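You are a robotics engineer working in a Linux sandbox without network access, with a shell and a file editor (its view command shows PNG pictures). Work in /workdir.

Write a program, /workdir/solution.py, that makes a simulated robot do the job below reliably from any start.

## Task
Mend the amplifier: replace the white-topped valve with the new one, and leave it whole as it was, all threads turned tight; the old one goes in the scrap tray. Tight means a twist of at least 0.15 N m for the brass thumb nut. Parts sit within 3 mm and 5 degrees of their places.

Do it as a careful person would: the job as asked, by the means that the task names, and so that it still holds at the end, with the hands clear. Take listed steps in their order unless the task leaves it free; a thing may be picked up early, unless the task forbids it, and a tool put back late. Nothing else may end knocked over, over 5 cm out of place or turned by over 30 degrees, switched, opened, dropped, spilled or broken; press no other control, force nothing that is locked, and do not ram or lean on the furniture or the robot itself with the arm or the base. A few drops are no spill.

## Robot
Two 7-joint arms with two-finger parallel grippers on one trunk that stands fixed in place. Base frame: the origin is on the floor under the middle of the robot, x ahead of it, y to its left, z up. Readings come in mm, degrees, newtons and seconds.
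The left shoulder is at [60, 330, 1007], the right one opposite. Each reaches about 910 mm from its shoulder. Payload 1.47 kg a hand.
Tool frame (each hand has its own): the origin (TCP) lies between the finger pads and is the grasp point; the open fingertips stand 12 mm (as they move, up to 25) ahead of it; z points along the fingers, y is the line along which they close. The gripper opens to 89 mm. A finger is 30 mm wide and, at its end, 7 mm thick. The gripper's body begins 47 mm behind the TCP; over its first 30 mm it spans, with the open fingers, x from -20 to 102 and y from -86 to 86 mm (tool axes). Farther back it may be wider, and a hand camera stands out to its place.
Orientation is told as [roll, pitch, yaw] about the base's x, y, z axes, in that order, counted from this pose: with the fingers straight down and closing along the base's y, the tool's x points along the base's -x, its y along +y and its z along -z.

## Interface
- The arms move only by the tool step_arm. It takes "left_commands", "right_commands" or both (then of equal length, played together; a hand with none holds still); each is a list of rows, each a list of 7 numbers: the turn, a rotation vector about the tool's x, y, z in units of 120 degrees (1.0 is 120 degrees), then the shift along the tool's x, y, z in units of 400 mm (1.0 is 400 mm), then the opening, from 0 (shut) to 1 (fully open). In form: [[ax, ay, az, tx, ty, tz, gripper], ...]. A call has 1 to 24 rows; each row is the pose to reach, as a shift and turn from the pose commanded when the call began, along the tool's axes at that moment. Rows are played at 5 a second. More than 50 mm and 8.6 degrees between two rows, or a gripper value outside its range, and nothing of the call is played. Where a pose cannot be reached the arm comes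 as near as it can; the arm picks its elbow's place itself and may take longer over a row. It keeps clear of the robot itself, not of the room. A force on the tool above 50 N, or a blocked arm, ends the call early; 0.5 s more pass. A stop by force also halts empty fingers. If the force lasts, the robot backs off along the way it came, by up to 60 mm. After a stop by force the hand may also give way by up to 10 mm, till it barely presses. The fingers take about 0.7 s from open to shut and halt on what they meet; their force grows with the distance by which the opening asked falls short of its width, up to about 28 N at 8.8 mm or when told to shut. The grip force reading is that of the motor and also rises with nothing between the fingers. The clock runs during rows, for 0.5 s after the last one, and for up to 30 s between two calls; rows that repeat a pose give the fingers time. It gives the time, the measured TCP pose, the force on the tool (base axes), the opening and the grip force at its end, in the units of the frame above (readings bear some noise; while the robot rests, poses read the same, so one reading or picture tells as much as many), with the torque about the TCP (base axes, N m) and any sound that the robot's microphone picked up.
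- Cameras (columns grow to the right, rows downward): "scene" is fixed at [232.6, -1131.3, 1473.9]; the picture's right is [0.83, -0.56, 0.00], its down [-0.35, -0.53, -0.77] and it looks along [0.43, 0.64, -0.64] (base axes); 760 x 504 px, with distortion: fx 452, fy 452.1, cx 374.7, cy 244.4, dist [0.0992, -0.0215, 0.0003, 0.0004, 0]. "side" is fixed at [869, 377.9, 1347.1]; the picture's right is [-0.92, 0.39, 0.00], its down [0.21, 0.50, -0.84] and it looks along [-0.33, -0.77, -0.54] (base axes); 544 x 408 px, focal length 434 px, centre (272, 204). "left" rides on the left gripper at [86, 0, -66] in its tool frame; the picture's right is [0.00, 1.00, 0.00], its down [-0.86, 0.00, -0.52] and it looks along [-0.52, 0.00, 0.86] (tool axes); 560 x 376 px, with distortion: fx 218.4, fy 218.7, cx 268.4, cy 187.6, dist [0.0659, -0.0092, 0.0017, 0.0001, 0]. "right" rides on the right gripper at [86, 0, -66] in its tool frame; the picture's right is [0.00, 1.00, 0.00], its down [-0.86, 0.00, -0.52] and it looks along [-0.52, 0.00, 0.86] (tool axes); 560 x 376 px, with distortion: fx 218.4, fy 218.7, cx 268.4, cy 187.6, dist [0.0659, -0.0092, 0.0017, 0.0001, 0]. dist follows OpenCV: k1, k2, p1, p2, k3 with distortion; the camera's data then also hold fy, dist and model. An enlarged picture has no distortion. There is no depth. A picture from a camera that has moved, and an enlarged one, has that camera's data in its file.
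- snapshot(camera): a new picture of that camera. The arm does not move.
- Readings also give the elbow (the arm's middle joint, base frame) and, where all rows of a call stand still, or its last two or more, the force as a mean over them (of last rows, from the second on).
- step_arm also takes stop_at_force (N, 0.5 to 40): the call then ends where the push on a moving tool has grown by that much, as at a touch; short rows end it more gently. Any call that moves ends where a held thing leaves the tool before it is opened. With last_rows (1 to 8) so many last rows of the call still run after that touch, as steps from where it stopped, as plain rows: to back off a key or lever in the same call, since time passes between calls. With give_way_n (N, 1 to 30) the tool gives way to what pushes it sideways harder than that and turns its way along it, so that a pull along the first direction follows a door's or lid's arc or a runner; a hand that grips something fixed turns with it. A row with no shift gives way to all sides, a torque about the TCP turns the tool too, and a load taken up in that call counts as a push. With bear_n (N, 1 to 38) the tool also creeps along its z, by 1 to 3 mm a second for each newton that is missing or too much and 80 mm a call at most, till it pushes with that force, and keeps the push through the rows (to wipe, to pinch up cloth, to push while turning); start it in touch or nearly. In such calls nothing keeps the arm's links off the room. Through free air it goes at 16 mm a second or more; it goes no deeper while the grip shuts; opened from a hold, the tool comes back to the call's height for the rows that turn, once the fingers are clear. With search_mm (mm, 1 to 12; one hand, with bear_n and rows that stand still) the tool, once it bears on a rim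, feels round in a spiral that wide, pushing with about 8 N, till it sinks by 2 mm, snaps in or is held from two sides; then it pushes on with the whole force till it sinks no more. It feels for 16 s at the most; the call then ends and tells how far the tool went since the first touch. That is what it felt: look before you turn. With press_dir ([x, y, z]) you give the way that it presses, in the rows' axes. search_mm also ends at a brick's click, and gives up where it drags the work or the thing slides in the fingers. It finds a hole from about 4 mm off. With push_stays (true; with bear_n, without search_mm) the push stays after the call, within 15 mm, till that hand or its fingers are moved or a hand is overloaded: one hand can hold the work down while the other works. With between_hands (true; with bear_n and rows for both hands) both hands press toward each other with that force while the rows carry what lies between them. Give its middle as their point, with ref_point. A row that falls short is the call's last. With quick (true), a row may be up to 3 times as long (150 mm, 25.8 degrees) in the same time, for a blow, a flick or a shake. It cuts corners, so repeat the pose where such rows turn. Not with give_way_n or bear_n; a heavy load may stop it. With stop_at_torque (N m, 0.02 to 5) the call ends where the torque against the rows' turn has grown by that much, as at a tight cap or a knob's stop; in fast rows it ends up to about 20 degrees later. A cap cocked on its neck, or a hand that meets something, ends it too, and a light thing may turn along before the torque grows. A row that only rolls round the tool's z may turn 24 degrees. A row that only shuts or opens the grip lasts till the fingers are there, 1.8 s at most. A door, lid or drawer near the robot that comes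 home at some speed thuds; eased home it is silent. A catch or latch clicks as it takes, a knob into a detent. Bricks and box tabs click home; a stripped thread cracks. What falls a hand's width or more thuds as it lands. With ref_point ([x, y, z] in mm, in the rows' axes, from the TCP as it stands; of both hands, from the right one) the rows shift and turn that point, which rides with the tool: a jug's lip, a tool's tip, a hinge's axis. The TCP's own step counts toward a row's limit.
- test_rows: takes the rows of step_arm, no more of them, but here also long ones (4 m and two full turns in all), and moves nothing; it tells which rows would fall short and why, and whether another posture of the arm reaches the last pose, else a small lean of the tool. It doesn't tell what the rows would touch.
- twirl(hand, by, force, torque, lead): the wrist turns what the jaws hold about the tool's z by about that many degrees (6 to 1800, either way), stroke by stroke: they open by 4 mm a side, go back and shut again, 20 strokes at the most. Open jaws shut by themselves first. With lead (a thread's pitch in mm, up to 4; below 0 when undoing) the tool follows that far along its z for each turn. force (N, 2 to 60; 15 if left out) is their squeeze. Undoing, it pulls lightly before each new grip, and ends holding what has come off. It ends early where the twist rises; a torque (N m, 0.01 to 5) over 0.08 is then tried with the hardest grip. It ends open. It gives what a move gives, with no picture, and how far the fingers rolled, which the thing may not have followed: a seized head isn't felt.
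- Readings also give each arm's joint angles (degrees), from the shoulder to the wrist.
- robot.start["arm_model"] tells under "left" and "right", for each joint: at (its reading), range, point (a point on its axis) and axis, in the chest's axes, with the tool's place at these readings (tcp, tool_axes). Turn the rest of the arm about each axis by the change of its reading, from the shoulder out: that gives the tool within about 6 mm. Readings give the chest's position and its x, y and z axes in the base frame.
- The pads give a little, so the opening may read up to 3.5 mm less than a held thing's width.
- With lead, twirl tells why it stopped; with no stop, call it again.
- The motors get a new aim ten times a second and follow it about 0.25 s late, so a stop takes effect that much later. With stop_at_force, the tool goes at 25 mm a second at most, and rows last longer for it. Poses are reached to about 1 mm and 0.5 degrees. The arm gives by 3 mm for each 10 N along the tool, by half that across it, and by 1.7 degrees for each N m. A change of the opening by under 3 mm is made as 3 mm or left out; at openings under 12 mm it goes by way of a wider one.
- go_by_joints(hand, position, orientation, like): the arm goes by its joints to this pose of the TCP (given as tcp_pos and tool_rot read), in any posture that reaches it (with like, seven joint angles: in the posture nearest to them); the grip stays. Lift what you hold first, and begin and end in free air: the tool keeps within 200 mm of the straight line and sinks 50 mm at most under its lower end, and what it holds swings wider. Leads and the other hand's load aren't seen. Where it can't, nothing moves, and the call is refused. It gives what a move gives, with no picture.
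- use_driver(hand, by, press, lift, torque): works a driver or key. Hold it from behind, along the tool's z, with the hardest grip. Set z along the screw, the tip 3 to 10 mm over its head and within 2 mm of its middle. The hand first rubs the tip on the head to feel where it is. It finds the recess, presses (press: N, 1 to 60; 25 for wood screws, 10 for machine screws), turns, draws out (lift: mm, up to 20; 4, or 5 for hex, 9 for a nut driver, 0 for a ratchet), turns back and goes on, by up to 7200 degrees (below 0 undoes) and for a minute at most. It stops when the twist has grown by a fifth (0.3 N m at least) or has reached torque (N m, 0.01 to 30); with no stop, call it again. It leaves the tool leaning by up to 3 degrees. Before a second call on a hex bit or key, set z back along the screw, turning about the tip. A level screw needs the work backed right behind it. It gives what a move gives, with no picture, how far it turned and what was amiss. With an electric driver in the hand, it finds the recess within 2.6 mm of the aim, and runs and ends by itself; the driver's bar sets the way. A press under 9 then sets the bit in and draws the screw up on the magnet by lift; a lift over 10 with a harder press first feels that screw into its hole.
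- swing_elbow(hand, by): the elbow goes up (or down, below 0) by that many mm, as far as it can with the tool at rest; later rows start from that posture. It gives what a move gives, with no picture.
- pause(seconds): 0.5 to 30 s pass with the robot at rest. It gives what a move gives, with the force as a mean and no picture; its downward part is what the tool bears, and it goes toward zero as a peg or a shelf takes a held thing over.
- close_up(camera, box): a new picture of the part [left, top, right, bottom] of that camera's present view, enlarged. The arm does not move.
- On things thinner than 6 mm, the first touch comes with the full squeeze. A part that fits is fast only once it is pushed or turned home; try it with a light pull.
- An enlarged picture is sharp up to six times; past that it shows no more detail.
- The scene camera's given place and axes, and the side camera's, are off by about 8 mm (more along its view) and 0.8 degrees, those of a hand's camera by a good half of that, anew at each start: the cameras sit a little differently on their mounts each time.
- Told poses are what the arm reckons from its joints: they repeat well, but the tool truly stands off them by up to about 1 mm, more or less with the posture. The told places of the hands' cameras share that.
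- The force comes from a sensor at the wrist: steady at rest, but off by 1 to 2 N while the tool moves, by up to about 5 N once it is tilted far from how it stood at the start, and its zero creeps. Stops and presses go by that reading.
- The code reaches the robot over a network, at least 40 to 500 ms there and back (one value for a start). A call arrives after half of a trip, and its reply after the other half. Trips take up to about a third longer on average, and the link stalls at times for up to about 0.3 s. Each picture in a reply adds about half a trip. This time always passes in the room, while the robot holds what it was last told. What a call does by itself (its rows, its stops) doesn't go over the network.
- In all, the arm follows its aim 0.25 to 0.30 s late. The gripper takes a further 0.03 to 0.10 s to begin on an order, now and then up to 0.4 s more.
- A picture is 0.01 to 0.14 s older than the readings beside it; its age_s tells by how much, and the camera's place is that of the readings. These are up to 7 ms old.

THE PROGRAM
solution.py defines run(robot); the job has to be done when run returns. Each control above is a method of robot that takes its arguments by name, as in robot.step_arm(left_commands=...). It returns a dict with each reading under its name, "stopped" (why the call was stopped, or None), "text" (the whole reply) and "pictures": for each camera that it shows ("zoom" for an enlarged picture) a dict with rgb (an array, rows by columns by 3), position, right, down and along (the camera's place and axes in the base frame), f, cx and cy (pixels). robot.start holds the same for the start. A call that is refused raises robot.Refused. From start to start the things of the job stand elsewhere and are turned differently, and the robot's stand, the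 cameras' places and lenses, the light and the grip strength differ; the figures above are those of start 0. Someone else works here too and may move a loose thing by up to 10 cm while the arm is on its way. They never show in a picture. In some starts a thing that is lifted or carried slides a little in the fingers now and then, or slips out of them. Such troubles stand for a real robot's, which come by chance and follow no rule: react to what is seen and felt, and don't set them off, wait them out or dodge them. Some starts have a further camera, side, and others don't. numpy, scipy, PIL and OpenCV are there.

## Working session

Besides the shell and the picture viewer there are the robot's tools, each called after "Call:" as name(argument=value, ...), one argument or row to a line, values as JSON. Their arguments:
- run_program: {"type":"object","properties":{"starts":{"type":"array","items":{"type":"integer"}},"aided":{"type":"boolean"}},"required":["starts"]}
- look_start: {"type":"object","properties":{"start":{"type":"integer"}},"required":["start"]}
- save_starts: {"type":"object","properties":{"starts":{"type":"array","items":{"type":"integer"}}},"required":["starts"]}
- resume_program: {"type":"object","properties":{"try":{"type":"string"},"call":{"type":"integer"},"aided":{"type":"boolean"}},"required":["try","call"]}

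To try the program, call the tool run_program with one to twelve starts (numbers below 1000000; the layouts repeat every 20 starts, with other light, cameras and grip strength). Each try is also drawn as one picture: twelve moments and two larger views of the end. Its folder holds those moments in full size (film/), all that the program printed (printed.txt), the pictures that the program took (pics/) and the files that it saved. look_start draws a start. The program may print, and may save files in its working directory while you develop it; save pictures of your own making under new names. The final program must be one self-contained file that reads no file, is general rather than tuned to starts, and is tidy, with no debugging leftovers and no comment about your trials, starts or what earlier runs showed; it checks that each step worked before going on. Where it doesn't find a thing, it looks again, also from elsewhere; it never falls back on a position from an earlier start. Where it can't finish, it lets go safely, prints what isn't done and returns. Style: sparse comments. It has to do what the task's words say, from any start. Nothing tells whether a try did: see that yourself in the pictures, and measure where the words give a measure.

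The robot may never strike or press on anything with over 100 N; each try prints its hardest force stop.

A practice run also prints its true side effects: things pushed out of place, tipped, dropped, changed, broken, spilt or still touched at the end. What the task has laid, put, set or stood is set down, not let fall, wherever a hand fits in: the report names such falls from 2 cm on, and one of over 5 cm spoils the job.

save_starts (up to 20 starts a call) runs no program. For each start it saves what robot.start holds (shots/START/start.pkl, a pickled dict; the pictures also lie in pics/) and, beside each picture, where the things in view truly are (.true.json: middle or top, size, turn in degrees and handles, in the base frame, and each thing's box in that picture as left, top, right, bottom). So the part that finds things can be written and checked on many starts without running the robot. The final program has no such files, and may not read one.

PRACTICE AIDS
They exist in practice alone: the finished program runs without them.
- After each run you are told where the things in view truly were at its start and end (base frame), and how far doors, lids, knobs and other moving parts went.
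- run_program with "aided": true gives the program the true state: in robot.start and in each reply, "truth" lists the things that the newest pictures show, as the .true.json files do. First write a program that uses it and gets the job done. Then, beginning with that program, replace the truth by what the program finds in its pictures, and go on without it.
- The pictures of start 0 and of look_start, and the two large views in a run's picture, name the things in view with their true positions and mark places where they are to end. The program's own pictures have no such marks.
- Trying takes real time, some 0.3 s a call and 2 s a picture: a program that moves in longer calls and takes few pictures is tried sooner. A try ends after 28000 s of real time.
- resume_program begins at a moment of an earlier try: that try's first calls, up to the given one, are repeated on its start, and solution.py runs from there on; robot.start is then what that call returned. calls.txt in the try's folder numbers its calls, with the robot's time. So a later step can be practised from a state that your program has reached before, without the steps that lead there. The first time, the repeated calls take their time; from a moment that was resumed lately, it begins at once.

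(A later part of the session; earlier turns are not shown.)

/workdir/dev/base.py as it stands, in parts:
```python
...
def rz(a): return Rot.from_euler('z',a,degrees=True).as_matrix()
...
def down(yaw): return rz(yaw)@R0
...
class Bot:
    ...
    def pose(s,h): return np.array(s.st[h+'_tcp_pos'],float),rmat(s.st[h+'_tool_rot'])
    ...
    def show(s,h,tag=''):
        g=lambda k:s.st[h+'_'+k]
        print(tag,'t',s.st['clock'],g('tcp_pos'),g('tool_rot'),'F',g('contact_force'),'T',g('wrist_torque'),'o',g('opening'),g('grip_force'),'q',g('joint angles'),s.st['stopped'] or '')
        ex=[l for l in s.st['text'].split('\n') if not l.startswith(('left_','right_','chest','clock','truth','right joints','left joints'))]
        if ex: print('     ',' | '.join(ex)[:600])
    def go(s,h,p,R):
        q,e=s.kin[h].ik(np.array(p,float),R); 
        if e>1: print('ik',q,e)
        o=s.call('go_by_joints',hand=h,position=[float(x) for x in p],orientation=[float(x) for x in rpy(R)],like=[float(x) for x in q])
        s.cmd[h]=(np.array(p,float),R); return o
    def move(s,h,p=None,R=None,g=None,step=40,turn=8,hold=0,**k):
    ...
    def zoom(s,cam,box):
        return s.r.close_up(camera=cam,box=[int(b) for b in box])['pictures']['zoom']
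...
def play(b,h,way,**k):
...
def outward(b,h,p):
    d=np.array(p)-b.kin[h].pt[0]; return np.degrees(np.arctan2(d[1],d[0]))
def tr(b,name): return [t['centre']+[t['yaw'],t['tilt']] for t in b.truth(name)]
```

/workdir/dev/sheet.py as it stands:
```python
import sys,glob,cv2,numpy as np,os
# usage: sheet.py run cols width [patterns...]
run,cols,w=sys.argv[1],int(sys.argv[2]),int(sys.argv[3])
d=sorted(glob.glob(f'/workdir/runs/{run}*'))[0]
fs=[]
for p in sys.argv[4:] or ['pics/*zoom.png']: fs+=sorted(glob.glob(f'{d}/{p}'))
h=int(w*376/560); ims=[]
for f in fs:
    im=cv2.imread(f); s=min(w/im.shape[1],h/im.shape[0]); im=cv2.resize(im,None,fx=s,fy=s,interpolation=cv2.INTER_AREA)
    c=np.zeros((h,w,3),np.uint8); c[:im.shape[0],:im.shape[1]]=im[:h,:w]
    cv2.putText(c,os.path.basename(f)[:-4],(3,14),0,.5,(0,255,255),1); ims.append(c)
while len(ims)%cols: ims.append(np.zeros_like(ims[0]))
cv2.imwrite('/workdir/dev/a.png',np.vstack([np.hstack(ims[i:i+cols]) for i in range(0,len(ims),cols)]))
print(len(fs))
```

Call:
run_program(
  starts=[3,13],
  aided=true,
)

```text
start 3: the program ran to its end; ended at 240 s after 125 calls; force stops 1, the hardest at 50 N; side effects: poweramp dead is still touched; picture: runs/006_start3/film.png
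truly, at the start (base frame, mm): valve power amplifier middle [681.0, -245.0, 821.0], turned -93.0 degrees; retaining bar middle [641.0, -243.0, 884.0], turned -93.0 degrees; valve middle [643.0, -207.0, 840.0], turned -93.0 degrees; valve middle [603.0, -633.0, 755.0], turned -93.0 degrees; brass thumb nut middle [645.0, -162.0, 897.0], turned -93.0 degrees; brass thumb nut middle [637.0, -325.0, 897.0], turned -93.0 degrees; white-topped valve middle [639.0, -279.0, 840.0], turned -93.0 degrees; poweramp scrap top [624.0, 204.0, 744.0], turned -68.0 degrees
truly, at the end (base frame, mm): valve power amplifier middle [681.0, -245.0, 821.0], turned -93.0 degrees; retaining bar middle [635.0, 16.0, 746.0], turned -3.0 degrees; valve middle [643.0, -207.0, 840.0], turned -93.0 degrees; valve middle [603.0, -633.0, 755.0], turned -93.0 degrees; brass thumb nut middle [658.0, -71.0, 751.0], turned -11.0 degrees; brass thumb nut middle [601.0, -55.0, 746.0], turned -17.0 degrees; white-topped valve middle [638.0, -279.0, 899.0], turned -93.0 degrees; poweramp scrap top [624.0, 204.0, 744.0], turned -68.0 degrees; power amplifier level knob middle [586.0, -313.0, 771.0], turned to 100.0 degrees (shut 0.0, open 270.0); power amplifier presence knob middle [583.0, -358.0, 771.0], turned to 100.0 degrees (shut 0.0, open 270.0); valve holder middle [605.0, -483.0, 752.0], turned -90.0 degrees; amplifier leaflet middle [933.0, -291.0, 873.0], turned -83.0 degrees; green mini plug middle [794.0, -632.0, 754.0], turned -90.0 degrees
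truly, parts that move: power amplifier level knob turns from 0 (shut) to 270 (open) degrees: 100 at the start, 100 to 100 on the way, 100 at the end; power amplifier presence knob turns from 0 (shut) to 270 (open) degrees: 100 at the start, 100 to 100 on the way, 100 at the end
ow lies on the row's line, as far along as the tool got
      stops so far: 1, the hardest at 50 N | stopped in row 7 (right hand): the force on the tool changed by as much as was asked; the commanded pose now lies on the row's line, as far along as the tool got
[[635.0, 16.0, 746.0, -3.0, 0]]
valve t 227.4 [639.2, -278.8, 872.1] [-0.2, -0.1, 47.2] F [0.8, -0.5, 0.6] T [-0.03, -0.03, 0.0] o 28.8 28.3 q [7.4, 26.4, -2.7, 97.7, 1.3, 55.7, 137.0] 
      stops so far: 1, the hardest at 50 N
pull t 229.2 [639.2, -278.8, 872.1] [-0.2, -0.1, 47.2] F [1.1, -0.2, -2.3] T [0.0, -0.09, 0.0] o 28.8 28.4 q [7.4, 26.4, -2.7, 97.7, 1.3, 55.7, 137.0] 
      stops so far: 1, the hardest at 50 N
pull t 230.0 [639.2, -278.8, 872.1] [-0.2, -0.1, 47.2] F [1.2, -0.2, -5.3] T [0.05, -0.1, 0.0] o 28.8 28.4 q [7.4, 26.4, -2.7, 97.7, 1.4, 55.7, 137.0] 
      stops so far: 1, the hardest at 50 N
pull t 230.8 [639.2, -278.9, 872.1] [-0.2, -0.1, 47.2] F [1.0, 0.2, -7.9] T [0.02, -0.14, 0.01] o 28.8 27.8 q [7.4, 26.4, -2.7, 97.7, 1.4, 55.7, 136.9] 
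      stops so far: 1, the hardest at 50 N
pull t 231.7 [639.1, -279.1, 872.2] [-0.2, -0.2, 47.2] F [1.1, 0.4, -10.3] T [0.03, -0.1, 0.0] o 28.8 27.5 q [7.4, 26.3, -2.7, 97.7, 1.4, 55.7, 136.9] 
      stops so far: 1, the hardest at 50 N
pull t 232.5 [639.1, -278.7, 874.3] [-0.1, -0.1, 47.2] F [0.6, 0.4, -12.1] T [0.03, -0.02, 0.0] o 28.8 28.2 q [7.4, 26.2, -2.7, 97.5, 1.4, 56.1, 136.9] 
      stops so far: 1, the hardest at 50 N
pull t 234.2 [638.9, -278.9, 880.6] [-0.4, -0.3, 47.2] F [1.1, -0.3, 2.9] T [0.0, -0.02, -0.01] o 28.8 28.1 q [7.5, 25.6, -2.8, 97.4, 1.3, 56.5, 137.0] 
      heard: pop | stops so far: 1, the hardest at 50 N
pull t 235.0 [638.2, -278.9, 880.7] [-0.4, -0.3, 47.2] F [2.2, 0.7, 1.7] T [-0.02, -0.08, -0.01] o 28.8 28.0 q [7.4, 25.5, -2.8, 97.7, 1.4, 56.4, 136.9] 
      stops so far: 1, the hardest at 50 N
pull t 236.7 [639.0, -278.7, 885.5] [-0.1, 0.0, 47.2] F [0.1, -0.1, -0.5] T [0.01, 0.02, -0.01] o 28.8 27.5 q [7.5, 25.5, -2.8, 96.7, 1.3, 57.7, 137.0] 
      stops so far: 1, the hardest at 50 N
pull t 237.5 [638.9, -278.8, 890.5] [-0.2, -0.1, 47.2] F [0.0, 0.1, -0.7] T [-0.01, 0.0, -0.01] o 28.8 28.1 q [7.5, 25.2, -2.9, 96.3, 1.3, 58.4, 137.0] 
      stops so far: 1, the hardest at 50 N
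pull t 239.1 [638.6, -278.8, 895.4] [-0.2, -0.1, 47.2] F [0.0, 0.4, -0.2] T [-0.05, -0.01, -0.02] o 28.8 27.8 q [7.5, 24.8, -2.9, 96.0, 1.3, 59.0, 137.0] 
      stops so far: 1, the hardest at 50 N
[[638.0, -279.0, 864.0, -93.0, 0]]

start 13: the program crashed; ended at 227 s after 99 calls; force stops 1, the hardest at 50 N; side effects: poweramp bar is still touched; picture: runs/006_start13/film.png
truly, at the start (base frame, mm): valve power amplifier middle [702.0, -179.0, 821.0], turned -90.0 degrees; retaining bar middle [662.0, -179.0, 884.0], turned -90.0 degrees; valve middle [661.0, -143.0, 840.0], turned -90.0 degrees; valve middle [792.0, -463.0, 755.0], turned 130.0 degrees; brass thumb nut middle [661.0, -97.0, 897.0], turned -90.0 degrees; brass thumb nut middle [662.0, -261.0, 897.0], turned -90.0 degrees; white-topped valve middle [662.0, -215.0, 840.0], turned -90.0 degrees; poweramp scrap top [700.0, 252.0, 744.0], turned -93.0 degrees
truly, at the end (base frame, mm): valve power amplifier middle [702.0, -179.0, 821.0], turned -90.0 degrees; retaining bar middle [661.0, -179.0, 940.0], turned -90.0 degrees; valve middle [661.0, -143.0, 840.0], turned -90.0 degrees; valve middle [792.0, -463.0, 755.0], turned 130.0 degrees; brass thumb nut middle [659.0, -16.0, 746.0], turned 17.0 degrees; brass thumb nut middle [612.0, 12.0, 746.0], turned -19.0 degrees; white-topped valve middle [662.0, -215.0, 840.0], turned -90.0 degrees; poweramp scrap top [700.0, 252.0, 744.0], turned -93.0 degrees; power amplifier level knob middle [610.0, -251.0, 771.0], turned to 100.0 degrees (shut 0.0, open 270.0); power amplifier presence knob middle [610.0, -296.0, 771.0], turned to 100.0 degrees (shut 0.0, open 270.0); valve holder middle [725.0, -389.0, 752.0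], turned -84.0 degrees; amplifier leaflet middle [1027.0, -132.0, 873.0], turned -95.0 degrees
truly, parts that move: power amplifier level knob turns from 0 (shut) to 270 (open) degrees: 100 at the start, 100 to 100 on the way, 100 at the end; power amplifier presence knob turns from 0 (shut) to 270 (open) degrees: 100 at the start, 100 to 100 on the way, 100 at the end
e stop); the commanded pose is now the measured one
      stops so far: 1, the hardest at 50 N | stopped in row 5 (right hand): the force on the tool passed its limit at 50 N (the readings are from after the stop); the commanded pose is now the measured one
touch t 209.1 [664.2, 10.3, 800.9] [0.2, -0.1, -179.9] F [0.0, 0.3, 0.2] T [-0.06, 0.05, -0.02] o 23.9 27.5 q [28.9, 57.2, 1.1, 57.6, -1.1, 65.3, 29.9] stopped in row 1 (right hand): the force on the tool changed by as much as was asked; the commanded pose now lies on the row's line, as far along as the tool got
      stops so far: 1, the hardest at 50 N | stopped in row 1 (right hand): the force on the tool changed by as much as was asked; the commanded pose now lies on the row's line, as far along as the tool got
[[659.0, -16.0, 746.0, 17.0, 180], [612.0, 12.0, 746.0, -19.0, 0]]
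bar t 221.8 [661.4, -179.0, 903.0] [-0.1, 0.0, 90.4] F [0.3, -0.2, -0.4] T [0.02, 0.05, 0.0] o 39.3 27.7 q [14.0, 32.3, 0.1, 83.1, -0.1, 64.5, 103.8] 
      stops so far: 1, the hardest at 50 N
bar up t 224.1 [661.6, -178.7, 930.5] [-0.1, 0.0, 90.4] F [0.2, 0.1, -1.2] T [-0.01, 0.04, 0.01] o 39.3 27.9 q [14.1, 31.2, 0.0, 80.3, -0.1, 68.4, 103.8] 
      stops so far: 1, the hardest at 50 N
[[662.0, -179.0, 911.0, -90.0, 0]]
ik [35.31 66.42  0.11 24.   -0.09 96.87 34.99] 76.38942559443868
Traceback (most recent call last):
  File "solution.py", line 135, in run
    put(b,h,c+u*260+[-20,0,0],765,down(ay+180),.65); print(tr(b,'retaining bar'))
    ~~~^^^^^^^^^^^^^^^^^^^^^^^^^^^^^^^^^^^^^^^^^^^^
  File "solution.py", line 121, in put
    p=b.cmd[h][0]; b.move(h,[p[0],p[1],960]); b.go(h,[xy[0],xy[1],960],R); b.move(h,[xy[0],xy[1],z+8]); b.show(h,'over')
                                              ~~~~^^^^^^^^^^^^^^^^^^^^^^^
  File "solution.py", line 64, in go
    o=s.call('go_by_joints',hand=h,position=[float(x) for x in p],orientation=[float(x) for x in rpy(R)],like=[float(x) for x in q])
  File "solution.py", line 55, in call
    o=getattr(s.r,name)(**k); s.st.update(o); return o
Refused: it found no way there; nothing moved
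```

```bash
cd /workdir; stat -c '%y %n' runs/00[67]*/solution.py
```

```text
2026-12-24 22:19:37.322235726 +0000 runs/006_start13/solution.py
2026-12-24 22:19:35.119216460 +0000 runs/006_start3/solution.py
```

```bash
cd /workdir; grep -v "stops so far" runs/006_start3/printed.txt | cut -c1-190 | head -42; python3 dev/sheet.py 006_start3 3 560
```

```text
shut t 16.4 [637.1, -325.5, 916.6] [0.0, 0.2, 48.6] F [1.4, -0.7, 0.2] T [-0.01, -0.01, -0.01] o 24.0 28.1 q [1.6, 23.1, -1.3, 94.9, 0.5, 62.2, 131.6] 
brk t 17.2 [637.1, -325.5, 916.6] [0.0, 0.2, 50.5] F [0.5, 0.0, 0.1] T [-0.04, -0.01, -0.05] o 24.0 27.8 q [1.4, 23.1, -1.1, 94.9, 0.3, 62.2, 129.7] 
brk t 18.0 [637.1, -325.5, 916.6] [0.0, 0.2, 52.2] F [0.4, -0.2, 0.2] T [0.01, 0.02, -0.04] o 24.0 27.6 q [1.2, 23.1, -0.9, 94.9, 0.2, 62.2, 128.1] 
brk t 18.8 [637.1, -325.5, 916.6] [0.0, 0.2, 54.2] F [0.5, 0.1, 0.2] T [-0.03, 0.05, -0.05] o 24.0 28.2 q [1.0, 23.1, -0.6, 94.9, 0.1, 62.1, 126.2] 
brk t 19.7 [637.1, -325.5, 916.6] [0.0, 0.2, 57.4] F [0.1, 0.0, 0.2] T [-0.04, -0.01, -0.02] o 24.0 27.6 q [0.7, 23.1, -0.2, 94.9, -0.1, 62.1, 123.1] 
brk t 20.5 [637.0, -325.5, 916.6] [0.0, 0.2, 62.6] F [0.3, -0.1, 0.0] T [0.01, 0.02, -0.03] o 24.0 27.8 q [0.1, 23.0, 0.5, 95.0, -0.4, 62.1, 118.1] 
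brk t 21.3 [637.0, -325.5, 916.7] [0.0, 0.2, 72.4] F [0.2, 0.0, 0.0] T [-0.03, 0.01, 0.0] o 24.0 28.1 q [-1.0, 23.0, 1.8, 95.0, -1.0, 62.1, 108.7] 
turn t 24.6 [637.2, -325.8, 917.5] [0.0, 0.0, -48.4] F [4.4, -1.1, -3.2] T [-0.07, -0.05, -0.02] o 24.0 27.7 q [-30.5, 27.6, 37.8, 94.6, -18.3, 64.2, -119.4] 
shut t 29.2 [637.1, -325.7, 917.2] [0.0, 0.0, 48.2] F [1.0, -0.4, 0.3] T [-0.05, -0.01, -0.03] o 23.2 27.9 q [3.4, 22.9, -3.6, 95.2, 1.6, 62.0, 131.2] 
turn t 32.6 [637.0, -325.5, 918.0] [0.0, 0.1, -48.7] F [1.4, 0.3, -4.7] T [-0.1, 0.03, 0.01] o 23.2 27.0 q [-31.0, 27.8, 38.5, 94.4, -18.7, 64.5, -118.9] 
shut t 37.3 [637.3, -325.3, 918.4] [0.1, -0.2, 48.6] F [2.4, -1.8, 0.2] T [0.01, 0.0, -0.01] o 23.5 28.0 q [2.3, 22.8, -2.2, 95.0, 1.2, 62.1, 131.1] 
turn t 40.8 [637.4, -325.9, 919.4] [0.0, 0.0, -48.5] F [1.8, -2.1, -1.4] T [-0.06, -0.07, -0.01] o 23.2 28.1 q [-31.2, 27.9, 38.8, 94.3, -18.9, 64.6, -119.0] 
shut t 45.4 [637.5, -324.8, 918.8] [0.0, -0.1, 48.2] F [1.4, -0.4, 0.1] T [-0.06, -0.03, -0.03] o 24.0 27.2 q [2.2, 22.9, -2.1, 94.9, 1.0, 62.2, 131.7] 
turn t 48.8 [637.6, -326.2, 919.7] [0.0, 0.0, -48.3] F [1.6, -2.3, -3.3] T [-0.07, -0.13, -0.01] o 24.0 27.9 q [-29.9, 27.4, 37.1, 94.2, -18.0, 64.5, -119.8] 
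shut t 53.7 [637.1, -325.6, 919.2] [-0.2, 0.2, 48.3] F [1.8, -0.5, 0.0] T [-0.07, -0.04, -0.03] o 23.5 28.1 q [1.6, 22.8, -1.2, 95.0, 0.2, 62.2, 132.0] 
turn t 57.1 [637.0, -325.7, 920.4] [0.0, 0.2, -48.7] F [0.9, 0.5, -4.8] T [-0.06, -0.05, 0.02] o 23.5 27.9 q [-31.1, 27.8, 38.6, 94.2, -18.6, 64.8, -119.0] 
shut t 61.8 [637.2, -325.6, 920.2] [-0.1, -0.1, 48.7] F [1.4, -0.3, 0.3] T [-0.06, -0.04, -0.01] o 23.2 27.8 q [1.7, 22.7, -1.5, 95.0, 0.7, 62.2, 131.3] 
turn t 65.2 [637.5, -325.6, 920.9] [-0.1, -0.2, -48.5] F [2.2, -2.3, -3.0] T [-0.1, -0.05, -0.01] o 23.2 27.9 q [-30.2, 27.3, 37.6, 94.3, -18.3, 64.6, -119.3] 
shut t 69.9 [637.2, -325.4, 920.7] [-0.2, -0.2, 48.5] F [2.0, -1.1, 0.0] T [-0.06, -0.04, -0.02] o 24.0 27.5 q [2.8, 22.5, -2.8, 95.1, 1.2, 62.1, 131.1] 
turn t 73.3 [637.4, -325.8, 921.6] [-0.1, -0.1, -48.2] F [2.1, -2.0, -3.4] T [-0.08, -0.04, -0.03] o 24.0 28.0 q [-30.9, 27.6, 38.5, 94.1, -18.7, 64.9, -119.4] 
shut t 78.0 [637.6, -325.3, 921.4] [-0.1, -0.2, 48.5] F [1.8, -1.3, 0.1] T [-0.01, -0.05, -0.02] o 23.5 27.9 q [1.8, 22.6, -1.6, 94.9, 0.8, 62.3, 131.5] 
turn t 81.4 [637.4, -325.9, 922.5] [0.1, -0.1, -48.5] F [1.8, -2.1, -2.4] T [-0.07, -0.07, -0.02] o 23.5 27.7 q [-29.9, 27.0, 37.0, 94.3, -17.6, 64.4, -119.8] 
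shut t 86.1 [637.7, -324.9, 922.6] [-0.1, -0.1, 48.4] F [0.9, -0.8, 0.0] T [-0.02, -0.05, -0.02] o 22.8 27.7 q [3.4, 22.6, -3.4, 94.7, 1.5, 62.5, 131.2] 
turn t 89.5 [637.3, -325.6, 924.3] [-0.2, 0.1, -48.5] F [2.1, -2.5, -0.7] T [-0.09, -0.06, 0.0] o 22.8 27.5 q [-30.4, 27.4, 37.9, 93.6, -18.2, 65.5, -119.5] 
lift t 91.2 [637.4, -325.1, 947.5] [-0.1, 0.2, -48.8] F [0.6, 0.0, 0.1] T [-0.01, 0.09, 0.0] o 22.8 28.7 q [-30.3, 26.2, 38.3, 91.3, -17.0, 68.6, -119.8] 
[[645.0, -161.0, 897.0, -93.0, 0], [637.0, -324.0, 927.0, 114.0, 0]]
over t 97.7 [599.9, -55.0, 774.3] [0.2, 0.1, -179.9] F [-0.2, 0.2, -0.4] T [-0.04, -0.01, 0.0] o 22.8 27.8 q [26.4, 39.6, 0.8, 93.7, -1.0, 46.7, 27.5] 
touch t 99.6 [600.4, -54.8, 766.7] [0.1, 0.2, -179.9] F [0.0, 0.0, 0.2] T [0.01, -0.02, 0.0] o 22.8 28.0 q [26.4, 40.5, 0.8, 93.6, -1.0, 45.9, 27.5] stopped in row 7 (right hand): the force 
      stopped in row 7 (right hand): the force on the tool changed by as much as was asked; the commanded pose now lies on the row's line, as far along as the tool got
[[645.0, -161.0, 897.0, -93.0, 0], [601.0, -55.0, 746.0, -17.0, 0]]
shut t 109.9 [644.9, -161.7, 916.9] [0.0, 0.1, 64.1] F [0.2, 0.4, 0.5] T [-0.06, 0.03, 0.01] o 23.2 27.9 q [16.7, 29.4, -0.8, 85.4, 0.3, 65.3, 131.8] 
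brk t 110.8 [644.9, -161.7, 916.9] [0.0, 0.1, 66.0] F [0.0, 0.1, 0.7] T [-0.02, -0.01, -0.03] o 23.2 27.7 q [16.4, 29.3, -0.4, 85.4, 0.1, 65.3, 130.0] 
brk t 111.6 [644.9, -161.7, 916.9] [0.0, 0.1, 68.0] F [-0.1, -0.1, 0.2] T [0.0, -0.03, -0.02] o 23.2 27.6 q [16.2, 29.3, -0.1, 85.4, 0.0, 65.2, 128.1] 
brk t 112.4 [644.9, -161.8, 916.9] [0.0, 0.1, 70.0] F [-0.3, 0.4, 0.5] T [-0.04, -0.02, -0.03] o 23.2 27.6 q [16.0, 29.3, 0.1, 85.5, -0.2, 65.2, 126.2] 
brk t 113.2 [644.9, -161.8, 916.9] [0.0, 0.1, 72.8] F [-0.3, 0.9, 0.3] T [-0.05, -0.01, 0.0] o 23.2 28.4 q [15.6, 29.3, 0.6, 85.4, -0.4, 65.3, 123.5] 
brk t 114.1 [644.9, -161.8, 916.9] [0.0, 0.1, 77.7] F [0.2, 0.0, 0.3] T [-0.02, 0.04, -0.02] o 23.2 27.8 q [15.1, 29.3, 1.3, 85.5, -0.8, 65.2, 118.8] 
brk t 114.9 [644.9, -161.8, 916.9] [0.0, 0.1, 88.3] F [-0.4, 0.4, 0.3] T [-0.05, 0.02, -0.02] o 23.2 27.9 q [13.8, 29.3, 2.9, 85.5, -1.7, 65.3, 108.8] 
turn t 118.1 [644.9, -161.8, 917.8] [0.3, -0.1, -33.2] F [0.8, 1.0, -4.5] T [-0.01, -0.06, 0.02] o 23.2 27.8 q [-15.3, 35.9, 42.5, 84.9, -25.1, 68.7, -116.0] 
shut t 122.8 [645.1, -161.9, 917.5] [0.2, 0.2, 63.9] F [-0.1, 0.6, 0.2] T [-0.09, 0.02, -0.01] o 24.0 28.4 q [18.0, 29.5, -2.6, 85.1, 1.4, 65.7, 131.3] 
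turn t 126.2 [644.8, -161.5, 918.2] [0.1, 0.0, -32.9] F [1.3, 0.9, -4.3] T [-0.04, 0.02, 0.02] o 24.0 27.8 q [-15.8, 36.3, 43.3, 84.5, -25.7, 69.3, -116.0] 
shut t 130.9 [644.8, -162.4, 918.2] [0.1, -0.2, 63.9] F [-0.1, 0.9, 0.2] T [-0.12, -0.03, -0.01] o 23.5 27.8 q [17.1, 29.1, -1.5, 85.6, 1.0, 65.2, 131.5] 
turn t 134.3 [644.5, -161.5, 918.9] [0.2, 0.2, -33.1] F [-1.8, 2.2, -3.1] T [0.02, -0.01, 0.01] o 23.5 27.8 q [-15.2, 36.0, 42.3, 84.4, -24.7, 69.2, -116.4] 
10
```

View /workdir/dev/a.png

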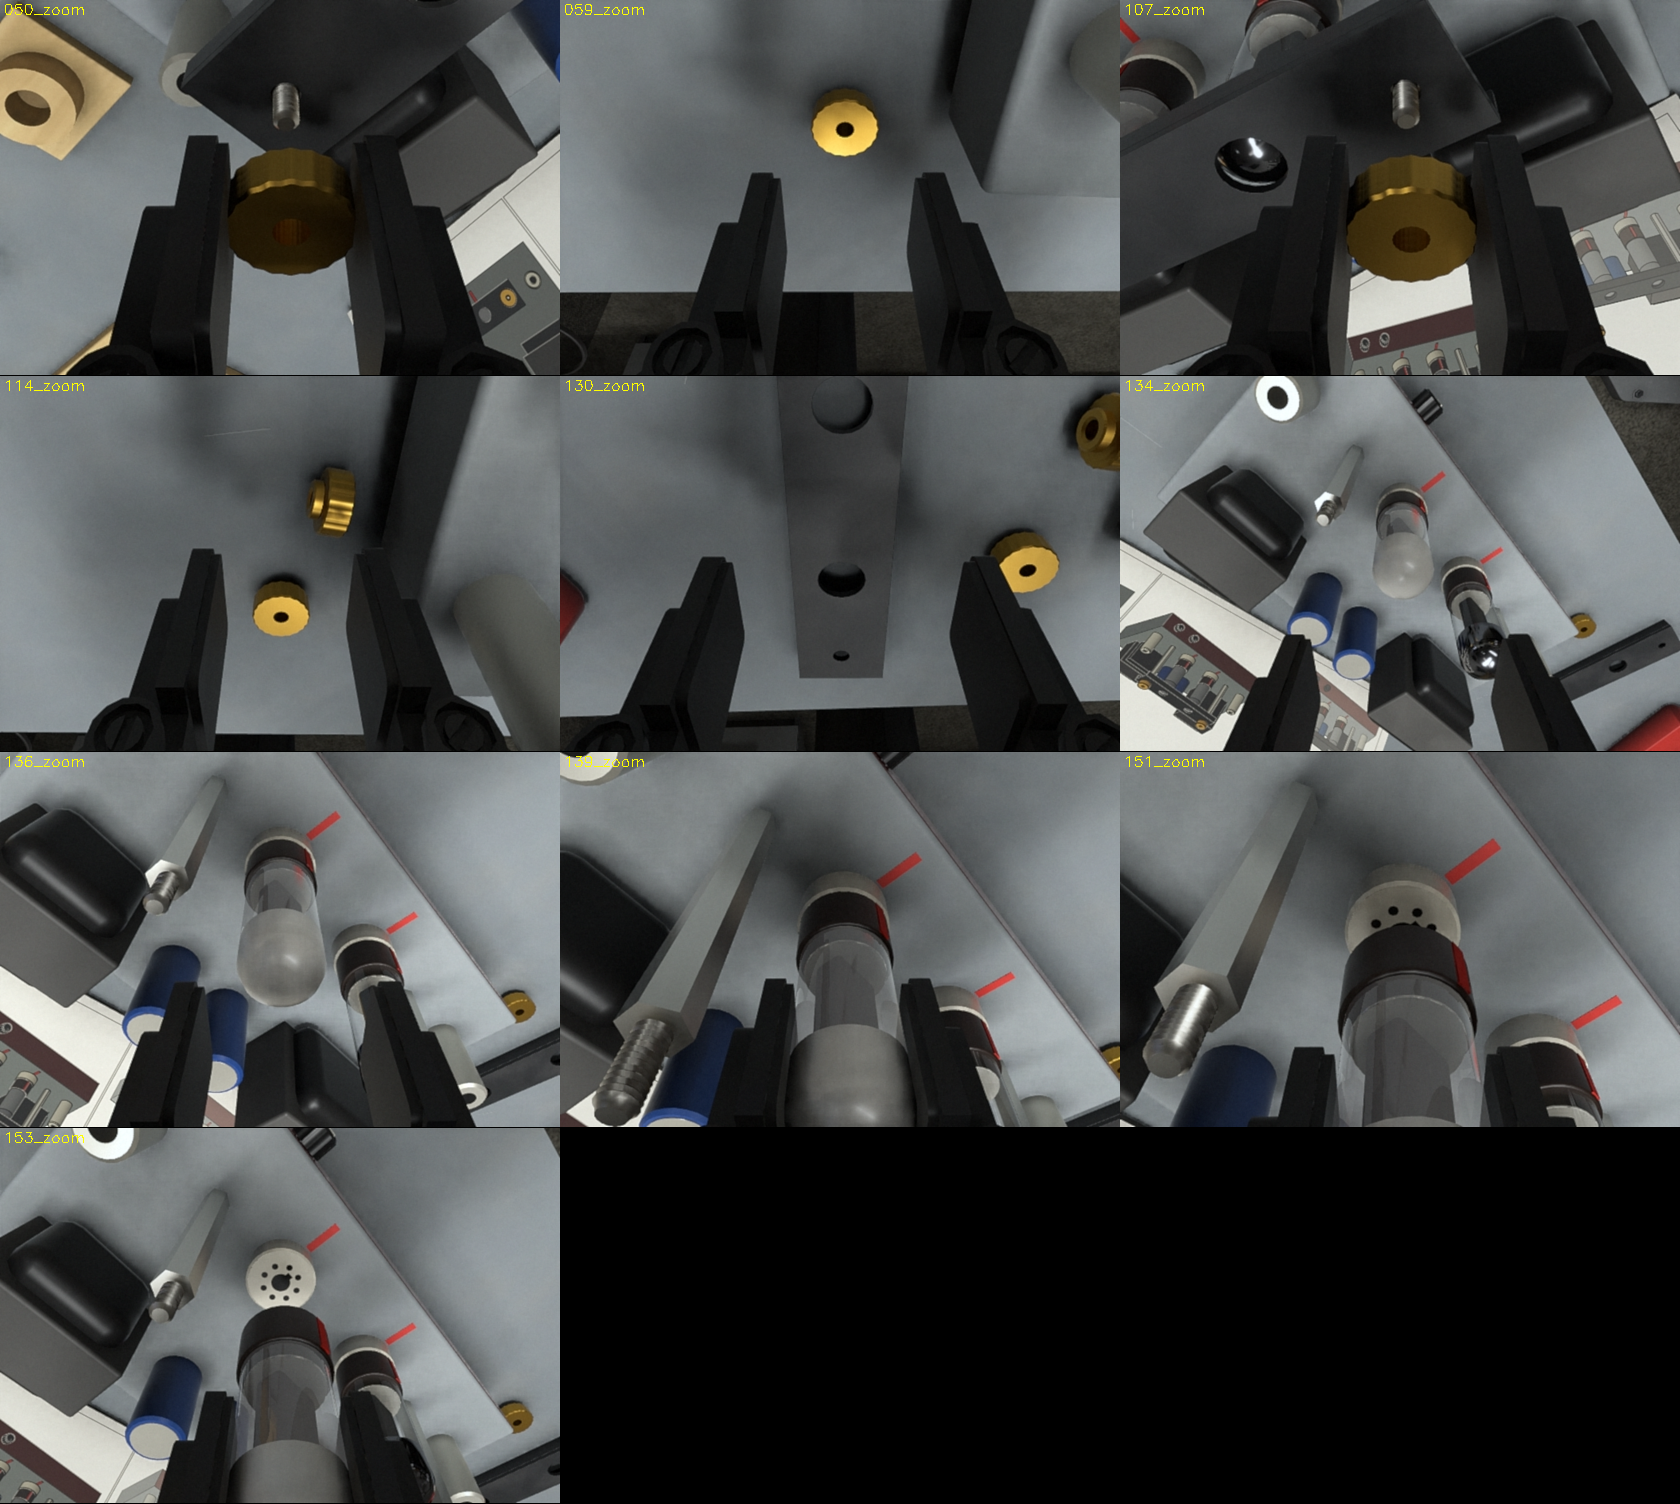

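```bash
cd /workdir
sed -i "s/'left joints'))/'left joints','stops so far','stopped in'))/; s/s.st\['stopped'\] or '')/(s.st['stopped'] or '')[:70])/; s/,'q',g('joint angles')//" dev/base.py
cat dev/base.py > solution.py; cat >> solution.py <<'E'
def run(robot):
    b=Bot(robot); h='right'; b.g[h]=0
    o=np.array([639.1,-278.9,0]); y0=47.2
    for dx,dy,dyaw in ((0,0,0),(0,0,4),(0,0,8),(0,0,14),(0,0,45),(1,0,0),(2,0,0),(0,3,0)):
        p=o+[dx,dy,0]
        b.move(h,p+[0,0,895],down(y0+dyaw))
        b.move(h,p+[0,0,868],step=2,stop_at_force=3); b.show(h,f'{dx,dy,dyaw} 3N')
        b.move(h,p+[0,0,864],step=1,stop_at_force=7); b.show(h,'   10N')
        if b.pose(h)[0][2]<881:
            b.move(h,p+[0,0,862],step=1,stop_at_force=12); b.show(h,'   22N'); print(tr(b,'white-topped valve'))
        b.move(h,[*b.pose(h)[0][:2],895],step=4)
    p=o+[2.5,1.5,0]
    b.move(h,p+[0,0,895],down(y0+20)); b.move(h,p+[0,0,868],step=2,stop_at_force=3); b.show(h,'3N')
    b.move(h,hold=2,bear_n=6,search_mm=4); b.show(h,'search')
    p=b.pose(h)[0]
    for a in (16,12,8,4,0,-4):
        b.move(h,None,down(y0+a),turn=2,bear_n=5); b.show(h,f'turn {a}')
    b.move(h,[*b.pose(h)[0][:2],960],step=5)
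    H=np.array([605,-483,0.])
    b.move(h,H+[0,0,960],down(y0)); b.zoom(h,[170,60,370,260]); b.move(h,H+[0,0,880]); b.zoom(h,[170,60,370,260])
    b.move(h,H+[0,0,815],step=2,stop_at_force=3); b.show(h,'holder'); b.zoom(h,[170,60,370,260])
    b.move(h,g=.6); b.move(h,H+[0,0,900]); b.zoom(h,[170,60,370,260]); print(tr(b,'white-topped valve'),tr(b,'valve holder'))
E
```

```text
(no output)
```

Call:
resume_program(
  try="006_start3",
  call=125,
  aided=true,
)

```text
start 3: the program ran to its end; ended at 369 s after 58 calls; force stops 1, the hardest at 50 N; side effects: none; picture: runs/007_start3/film.png
truly, at the start (base frame, mm): valve power amplifier middle [681.0, -245.0, 821.0], turned -93.0 degrees; retaining bar middle [641.0, -243.0, 884.0], turned -93.0 degrees; valve middle [643.0, -207.0, 840.0], turned -93.0 degrees; valve middle [603.0, -633.0, 755.0], turned -93.0 degrees; brass thumb nut middle [645.0, -162.0, 897.0], turned -93.0 degrees; brass thumb nut middle [637.0, -325.0, 897.0], turned -93.0 degrees; white-topped valve middle [639.0, -279.0, 840.0], turned -93.0 degrees; poweramp scrap top [624.0, 204.0, 744.0], turned -68.0 degrees
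truly, at the end (base frame, mm): valve power amplifier middle [681.0, -245.0, 821.0], turned -93.0 degrees; retaining bar middle [635.0, 16.0, 746.0], turned -3.0 degrees; valve middle [643.0, -207.0, 840.0], turned -93.0 degrees; valve middle [603.0, -633.0, 755.0], turned -93.0 degrees; brass thumb nut middle [658.0, -71.0, 751.0], turned -11.0 degrees; brass thumb nut middle [601.0, -55.0, 746.0], turned -17.0 degrees; white-topped valve middle [604.0, -479.0, 800.0], turned -98.0 degrees; poweramp scrap top [624.0, 204.0, 744.0], turned -68.0 degrees; valve holder middle [605.0, -483.0, 752.0], turned -90.0 degrees; power amplifier presence knob middle [583.0, -358.0, 771.0], turned to 100.0 degrees (shut 0.0, open 270.0); power amplifier level knob middle [586.0, -313.0, 771.0], turned to 100.0 degrees (shut 0.0, open 270.0); green mini plug middle [794.0, -632.0, 754.0], turned -90.0 degrees; green mini plug middle [794.0, -668.0, 754.0], turned -90.0 degrees; yellow mini plug middle [794.0, -702.0, 754.0], turned -90.0 degrees; yellow mini plug middle [794.0, -738.0, 754.0], turned -90.0 degrees; red mini plug middle [794.0, -772.0, 754.0], turned -90.0 degrees
truly, parts that move: power amplifier level knob turns from 0 (shut) to 270 (open) degrees: 100 at the start, 100 to 100 on the way, 100 at the end; power amplifier presence knob turns from 0 (shut) to 270 (open) degrees: 100 at the start, 100 to 100 on the way, 100 at the end
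w 10 (right hand): the force on the tool changed by as mu
   22N t 305.4 [639.8, -278.7, 875.9] [-0.2, -0.2, 47.5] F [0.5, 0.1, 0.5] T [-0.04, -0.07, 0.0] o 28.8 27.6 stopped in row 11 (right hand): the force on the tool changed by as mu
[[639.0, -279.0, 845.0, -93.0, 1]]
(2, 0, 0) 3N t 310.3 [641.2, -278.6, 881.6] [0.3, 0.4, 47.0] F [0.3, 0.2, 0.1] T [-0.05, 0.02, -0.01] o 28.8 28.0 stopped in row 9 (right hand): the force on the tool changed by as muc
   10N t 312.1 [640.7, -278.4, 880.1] [0.3, 0.4, 47.0] F [0.1, 0.2, -2.1] T [-0.01, 0.0, -0.02] o 28.8 27.4 stopped in row 6 (right hand): the force on the tool changed by as muc
   22N t 315.7 [641.3, -278.2, 876.1] [0.3, 0.4, 47.0] F [-0.1, 0.4, 0.3] T [-0.03, 0.06, 0.0] o 28.8 27.7 stopped in row 15 (right hand): the force on the tool changed by as mu
[[640.0, -279.0, 845.0, -93.0, 1]]
(0, 3, 0) 3N t 320.5 [639.3, -275.5, 883.8] [-0.1, -0.2, 47.0] F [-0.1, 0.5, 0.1] T [-0.07, -0.03, -0.01] o 28.8 27.8 stopped in row 9 (right hand): the force on the tool changed by as muc
   10N t 322.4 [639.6, -275.5, 883.8] [-0.3, -0.4, 47.0] F [-0.4, 0.2, 0.5] T [-0.03, -0.01, 0.0] o 28.8 27.8 stopped in row 7 (right hand): the force on the tool changed by as muc
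3N t 327.2 [641.4, -277.2, 882.2] [0.2, 0.3, 67.6] F [-0.2, 0.1, -0.3] T [-0.03, 0.04, -0.01] o 28.8 27.7 stopped in row 9 (right hand): the force on the tool changed by as muc
search t 344.4 [637.8, -280.0, 880.6] [0.0, 0.4, 66.0] F [-0.3, -0.9, 6.1] T [-0.11, 0.04, -0.03] o 28.8 28.0 
      the right tool went since the first touch: [-3.6, -2.7, -1.6]
turn 16 t 345.5 [637.4, -280.7, 880.6] [-0.1, -0.2, 63.2] F [1.2, -1.8, 4.8] T [-0.2, -0.06, -0.02] o 28.8 28.2 
turn 12 t 346.7 [637.6, -280.3, 879.8] [-0.1, 0.1, 59.2] F [1.2, -0.7, 2.7] T [-0.15, -0.04, -0.01] o 28.8 27.8 
turn 8 t 347.9 [637.2, -280.2, 878.8] [-0.1, -0.1, 55.3] F [1.5, -1.6, 2.8] T [-0.17, -0.08, -0.01] o 28.8 27.9 
turn 4 t 349.2 [637.6, -280.1, 878.4] [-0.1, 0.1, 51.2] F [1.3, -1.6, 4.6] T [-0.15, -0.06, -0.01] o 28.8 28.3 
turn 0 t 350.4 [637.6, -280.4, 878.0] [0.2, -0.2, 47.2] F [1.8, -1.5, 3.8] T [-0.13, -0.09, -0.01] o 28.8 28.0 
turn -4 t 351.6 [637.9, -280.1, 877.7] [0.2, 0.2, 43.1] F [2.4, -0.5, 3.5] T [-0.13, -0.08, -0.01] o 28.8 27.8 
holder t 366.1 [603.3, -481.3, 832.0] [0.5, 0.4, 47.3] F [0.0, 0.2, 0.3] T [-0.02, 0.01, -0.01] o 28.5 27.4 stopped in row 24 (right hand): the force on the tool changed by as mu
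[[604.0, -479.0, 800.0, -98.0, 0]] [[605.0, -483.0, 752.0, -90.0, 0]]
```

```bash
cd /workdir; cut -c1-200 runs/007*/printed.txt | sed 's/stopped in row.*/S/' | head -28
```

```text
(0, 0, 0) 3N t 244.5 [639.6, -279.1, 880.9] [0.2, 0.0, 47.2] F [0.4, -0.2, 0.4] T [-0.03, -0.08, -0.01] o 28.8 27.8 S
   10N t 247.4 [640.2, -279.1, 876.8] [0.2, 0.0, 47.2] F [0.8, -0.3, 0.2] T [-0.05, -0.05, 0.0] o 28.8 28.0 S
   22N t 250.2 [640.3, -279.3, 875.9] [0.1, -0.1, 47.2] F [1.6, -0.3, -0.1] T [-0.08, -0.11, -0.01] o 28.8 27.6 S
[[640.0, -279.0, 845.0, -93.0, 0]]
(0, 0, 4) 3N t 255.8 [638.2, -278.7, 882.6] [0.2, 0.0, 51.1] F [0.4, -0.2, 0.5] T [0.0, -0.14, -0.01] o 28.8 27.3 S
   10N t 258.9 [638.6, -279.0, 876.9] [-0.3, -0.4, 51.1] F [3.4, 0.5, -0.2] T [-0.07, -0.28, -0.01] o 28.8 28.1 S
   22N t 261.7 [638.5, -278.6, 875.9] [-0.4, -0.3, 51.1] F [2.5, 0.2, 0.1] T [-0.03, -0.18, -0.01] o 28.8 28.1 S
[[638.0, -279.0, 845.0, -89.0, 1]]
(0, 0, 8) 3N t 266.7 [638.8, -279.4, 881.7] [0.4, 0.3, 55.1] F [0.0, 0.0, 0.1] T [-0.04, -0.08, -0.01] o 28.8 27.9 S
   10N t 269.2 [639.2, -279.4, 879.0] [0.4, 0.3, 55.1] F [0.7, -0.3, 0.4] T [-0.04, -0.05, -0.03] o 28.8 27.4 S
   22N t 272.5 [639.8, -279.1, 876.0] [0.1, 0.3, 55.1] F [2.4, -1.0, 0.1] T [-0.12, -0.19, -0.03] o 28.8 28.1 S
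[[639.0, -279.0, 845.0, -85.0, 0]]
(0, 0, 14) 3N t 277.4 [638.1, -278.7, 882.6] [0.3, 0.4, 61.1] F [1.3, -0.6, 0.6] T [-0.08, -0.06, -0.01] o 28.8 27.8 S
   10N t 279.8 [639.0, -278.7, 880.4] [0.1, 0.4, 61.1] F [0.8, -0.2, 1.2] T [-0.08, 0.02, -0.01] o 28.8 28.1 S
   22N t 282.7 [639.7, -278.6, 879.9] [0.1, 0.4, 61.5] F [0.6, -0.3, 1.0] T [-0.05, -0.02, -0.04] o 28.8 28.1 S
[[639.0, -279.0, 849.0, -79.0, 0]]
(0, 0, 45) 3N t 287.9 [638.4, -279.1, 882.5] [0.2, -0.2, 91.9] F [0.6, -0.3, -0.2] T [-0.1, -0.05, -0.01] o 28.8 27.6 S
   10N t 291.0 [638.8, -278.5, 876.9] [-0.2, -0.3, 92.0] F [0.3, -0.3, 0.5] T [-0.04, -0.07, -0.01] o 28.8 27.8 S
   22N t 293.9 [639.3, -278.9, 876.0] [0.1, -0.6, 92.0] F [1.1, 0.0, 0.3] T [-0.02, -0.09, -0.01] o 28.8 28.4 S
[[639.0, -279.0, 845.0, -48.0, 0]]
(1, 0, 0) 3N t 299.8 [639.9, -278.5, 880.9] [0.0, 0.0, 47.5] F [0.3, 0.2, 0.1] T [-0.05, -0.04, -0.01] o 28.8 27.7 S
   10N t 302.6 [640.3, -278.4, 876.9] [0.0, 0.0, 47.5] F [0.3, -0.1, 0.5] T [-0.05, -0.07, 0.0] o 28.8 28.1 S
   22N t 305.4 [639.8, -278.7, 875.9] [-0.2, -0.2, 47.5] F [0.5, 0.1, 0.5] T [-0.04, -0.07, 0.0] o 28.8 27.6 S
[[639.0, -279.0, 845.0, -93.0, 1]]
(2, 0, 0) 3N t 310.3 [641.2, -278.6, 881.6] [0.3, 0.4, 47.0] F [0.3, 0.2, 0.1] T [-0.05, 0.02, -0.01] o 28.8 28.0 S
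   10N t 312.1 [640.7, -278.4, 880.1] [0.3, 0.4, 47.0] F [0.1, 0.2, -2.1] T [-0.01, 0.0, -0.02] o 28.8 27.4 S
   22N t 315.7 [641.3, -278.2, 876.1] [0.3, 0.4, 47.0] F [-0.1, 0.4, 0.3] T [-0.03, 0.06, 0.0] o 28.8 27.7 S
[[640.0, -279.0, 845.0, -93.0, 1]]
```

```bash
cd /workdir; ls runs/007*/pics | tail -10; python3 dev/sheet.py 007 3 560 'pics/2[0-9]*zoom.png' 'pics/3[0-9]*zoom.png' 'film/*1[12]*'; ls runs/007*/film
```

```text
154_zoom.json
154_zoom.png
212_zoom.json
212_zoom.png
214_zoom.json
214_zoom.png
217_zoom.json
217_zoom.png
220_zoom.json
220_zoom.png
6
00_0s.png
01_17s.png
02_49s.png
03_73s.png
04_96s.png
05_122s.png
06_146s.png
07_185s.png
08_216s.png
09_256s.png
10_322s.png
11_369s.png
```

View /workdir/dev/a.png

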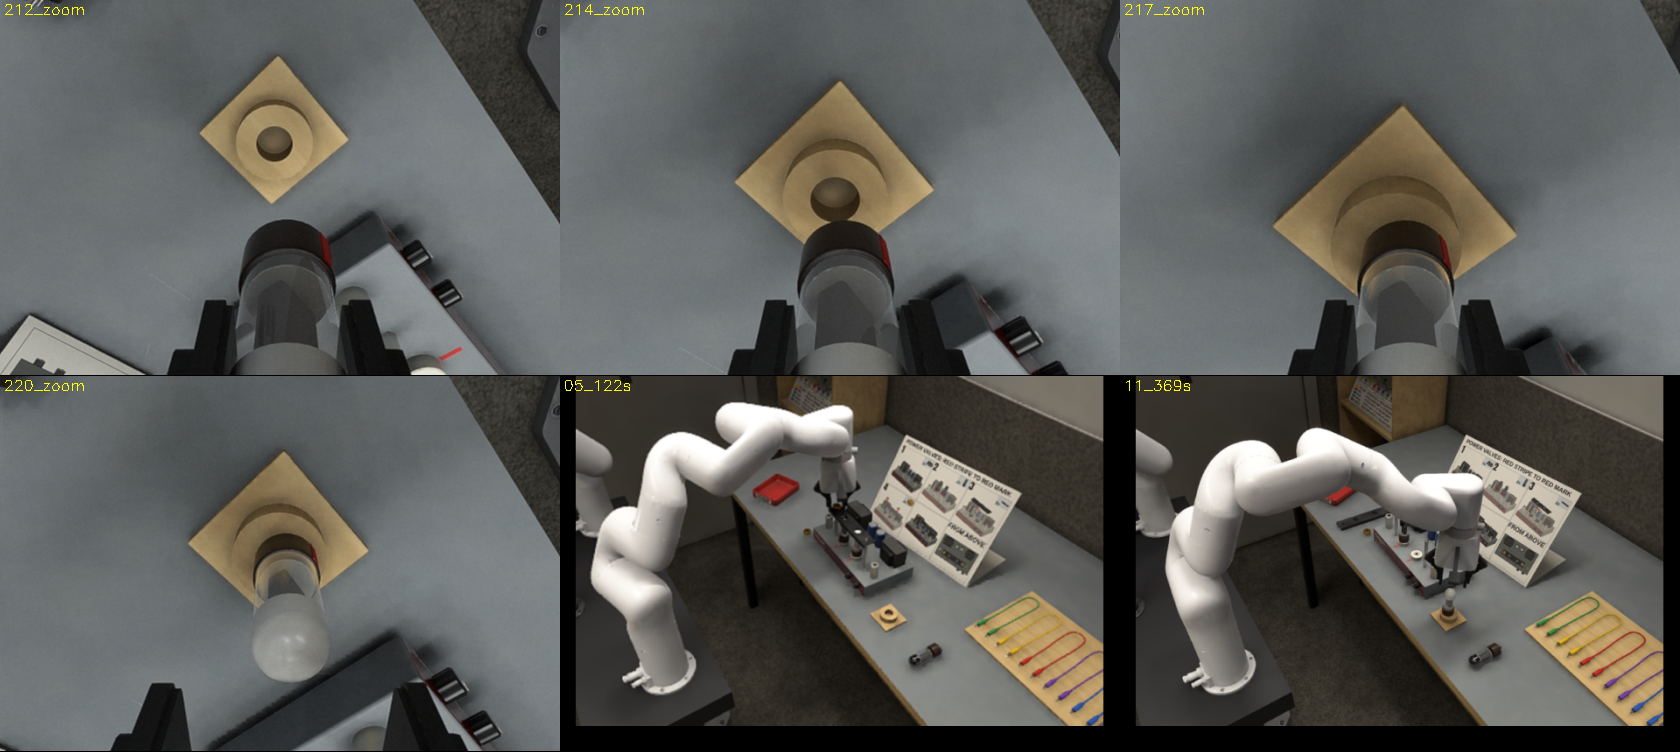

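```bash
cd /workdir; cat dev/base.py > solution.py; cat >> solution.py <<'E'
def run(robot):
    b=Bot(robot); h='right'; b.g[h]=0
    o=np.array([639.1,-278.9,0]); y0=47.2
    b.move(h,o+[0,0,884],down(y0+45)); 
    for z in (876,872,868,865):
        b.move(h,o+[0,0,z],step=2,hold=2); b.show(h,f'wrongkey {z}')
    b.move(h,o+[0,0,895],step=4); b.move(h,o+[0,0,884],down(y0+5))
    for z in (877,874,872,870,868,866,864):
        b.move(h,o+[0,0,z],step=2,hold=2); b.show(h,f'push {z}')
    b.move(h,o+[0,0,872]); b.move(h,g=.48); b.move(h,o+[0,0,960]); print(tr(b,'white-topped valve'))
    B=np.array([635,16,0.]); c=np.array([641,-243.3,0])
    b.go(h,B+[0,0,960],down(177)); b.move(h,B+[0,0,790],g=.65); b.move(h,B+[0,0,766],step=5,stop_at_force=4); b.move(h,g=0,hold=1); b.show(h,'bar')
    b.move(h,B+[0,0,960]); b.zoom(h,[170,30,370,376]); b.go(h,c+[0,0,960],down(87)); 
    for dx,dy,da in ((0,0,0),(1,0,0),(0,1.5,0),(0,0,1),(2,2,0)):
        b.move(h,c+[dx,dy,922],down(87+da)); 
        if dx==dy==da==0: b.zoom(h,[170,30,370,376])
        b.move(h,c+[dx,dy,900],step=2,stop_at_force=5); b.show(h,f'bar {dx,dy,da}')
        if b.pose(h)[0][2]>907:
            b.move(h,hold=2,bear_n=6,search_mm=4); b.show(h,'search')
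    b.move(h,g=.65); b.move(h,c+[0,0,960]); print(tr(b,'retaining bar'))
    N=np.array([600.6,-54.9,0]); b.go(h,N+[0,0,960],down(180)); b.move(h,N+[0,0,790],g=.4); b.move(h,N+[0,0,767],step=5,stop_at_force=4); b.move(h,g=0,hold=1); b.show(h,'nut')
    b.move(h,N+[0,0,960]); n=np.array([637.3,-324.8,0]); y1=outward(b,h,n)+180+132
    b.go(h,n+[0,0,960],down(y1))
    for dx,dy in ((3,0),(2,0),(0,1),(0,0)):
        b.move(h,n+[dx,dy,934]); b.move(h,n+[dx,dy,918],step=2,stop_at_force=4); b.show(h,f'nut {dx,dy}')
    p=b.pose(h)[0]
    for i in range(12):
        p=p-[0,0,.73 if i else 1.2]
        play(b,h,[(p,down(y1),0)]+[(p,down(y1-23.9*k),0) for k in range(1,12)]+[(p,down(y1-23.9*11),0)]*2,stop_at_torque=.08); b.show(h,f'turn {i}'); print(tr(b,'brass thumb nut'))
        if b.st['stopped'] : break
        R=b.cmd[h][1]
        play(b,h,[(p,R,.38)]+[(p,down(y1-23.9*k),.38) for k in range(10,-1,-1)]+[(p,down(y1),.38),(p,down(y1),0)])
    p,R=b.cmd[h]
    for a in range(1,30):
        play(b,h,[(p,rz(-2*a)@R,0)]*2); b.show(h,f'tight {2*a}')
E
```

```text
(no output)
```

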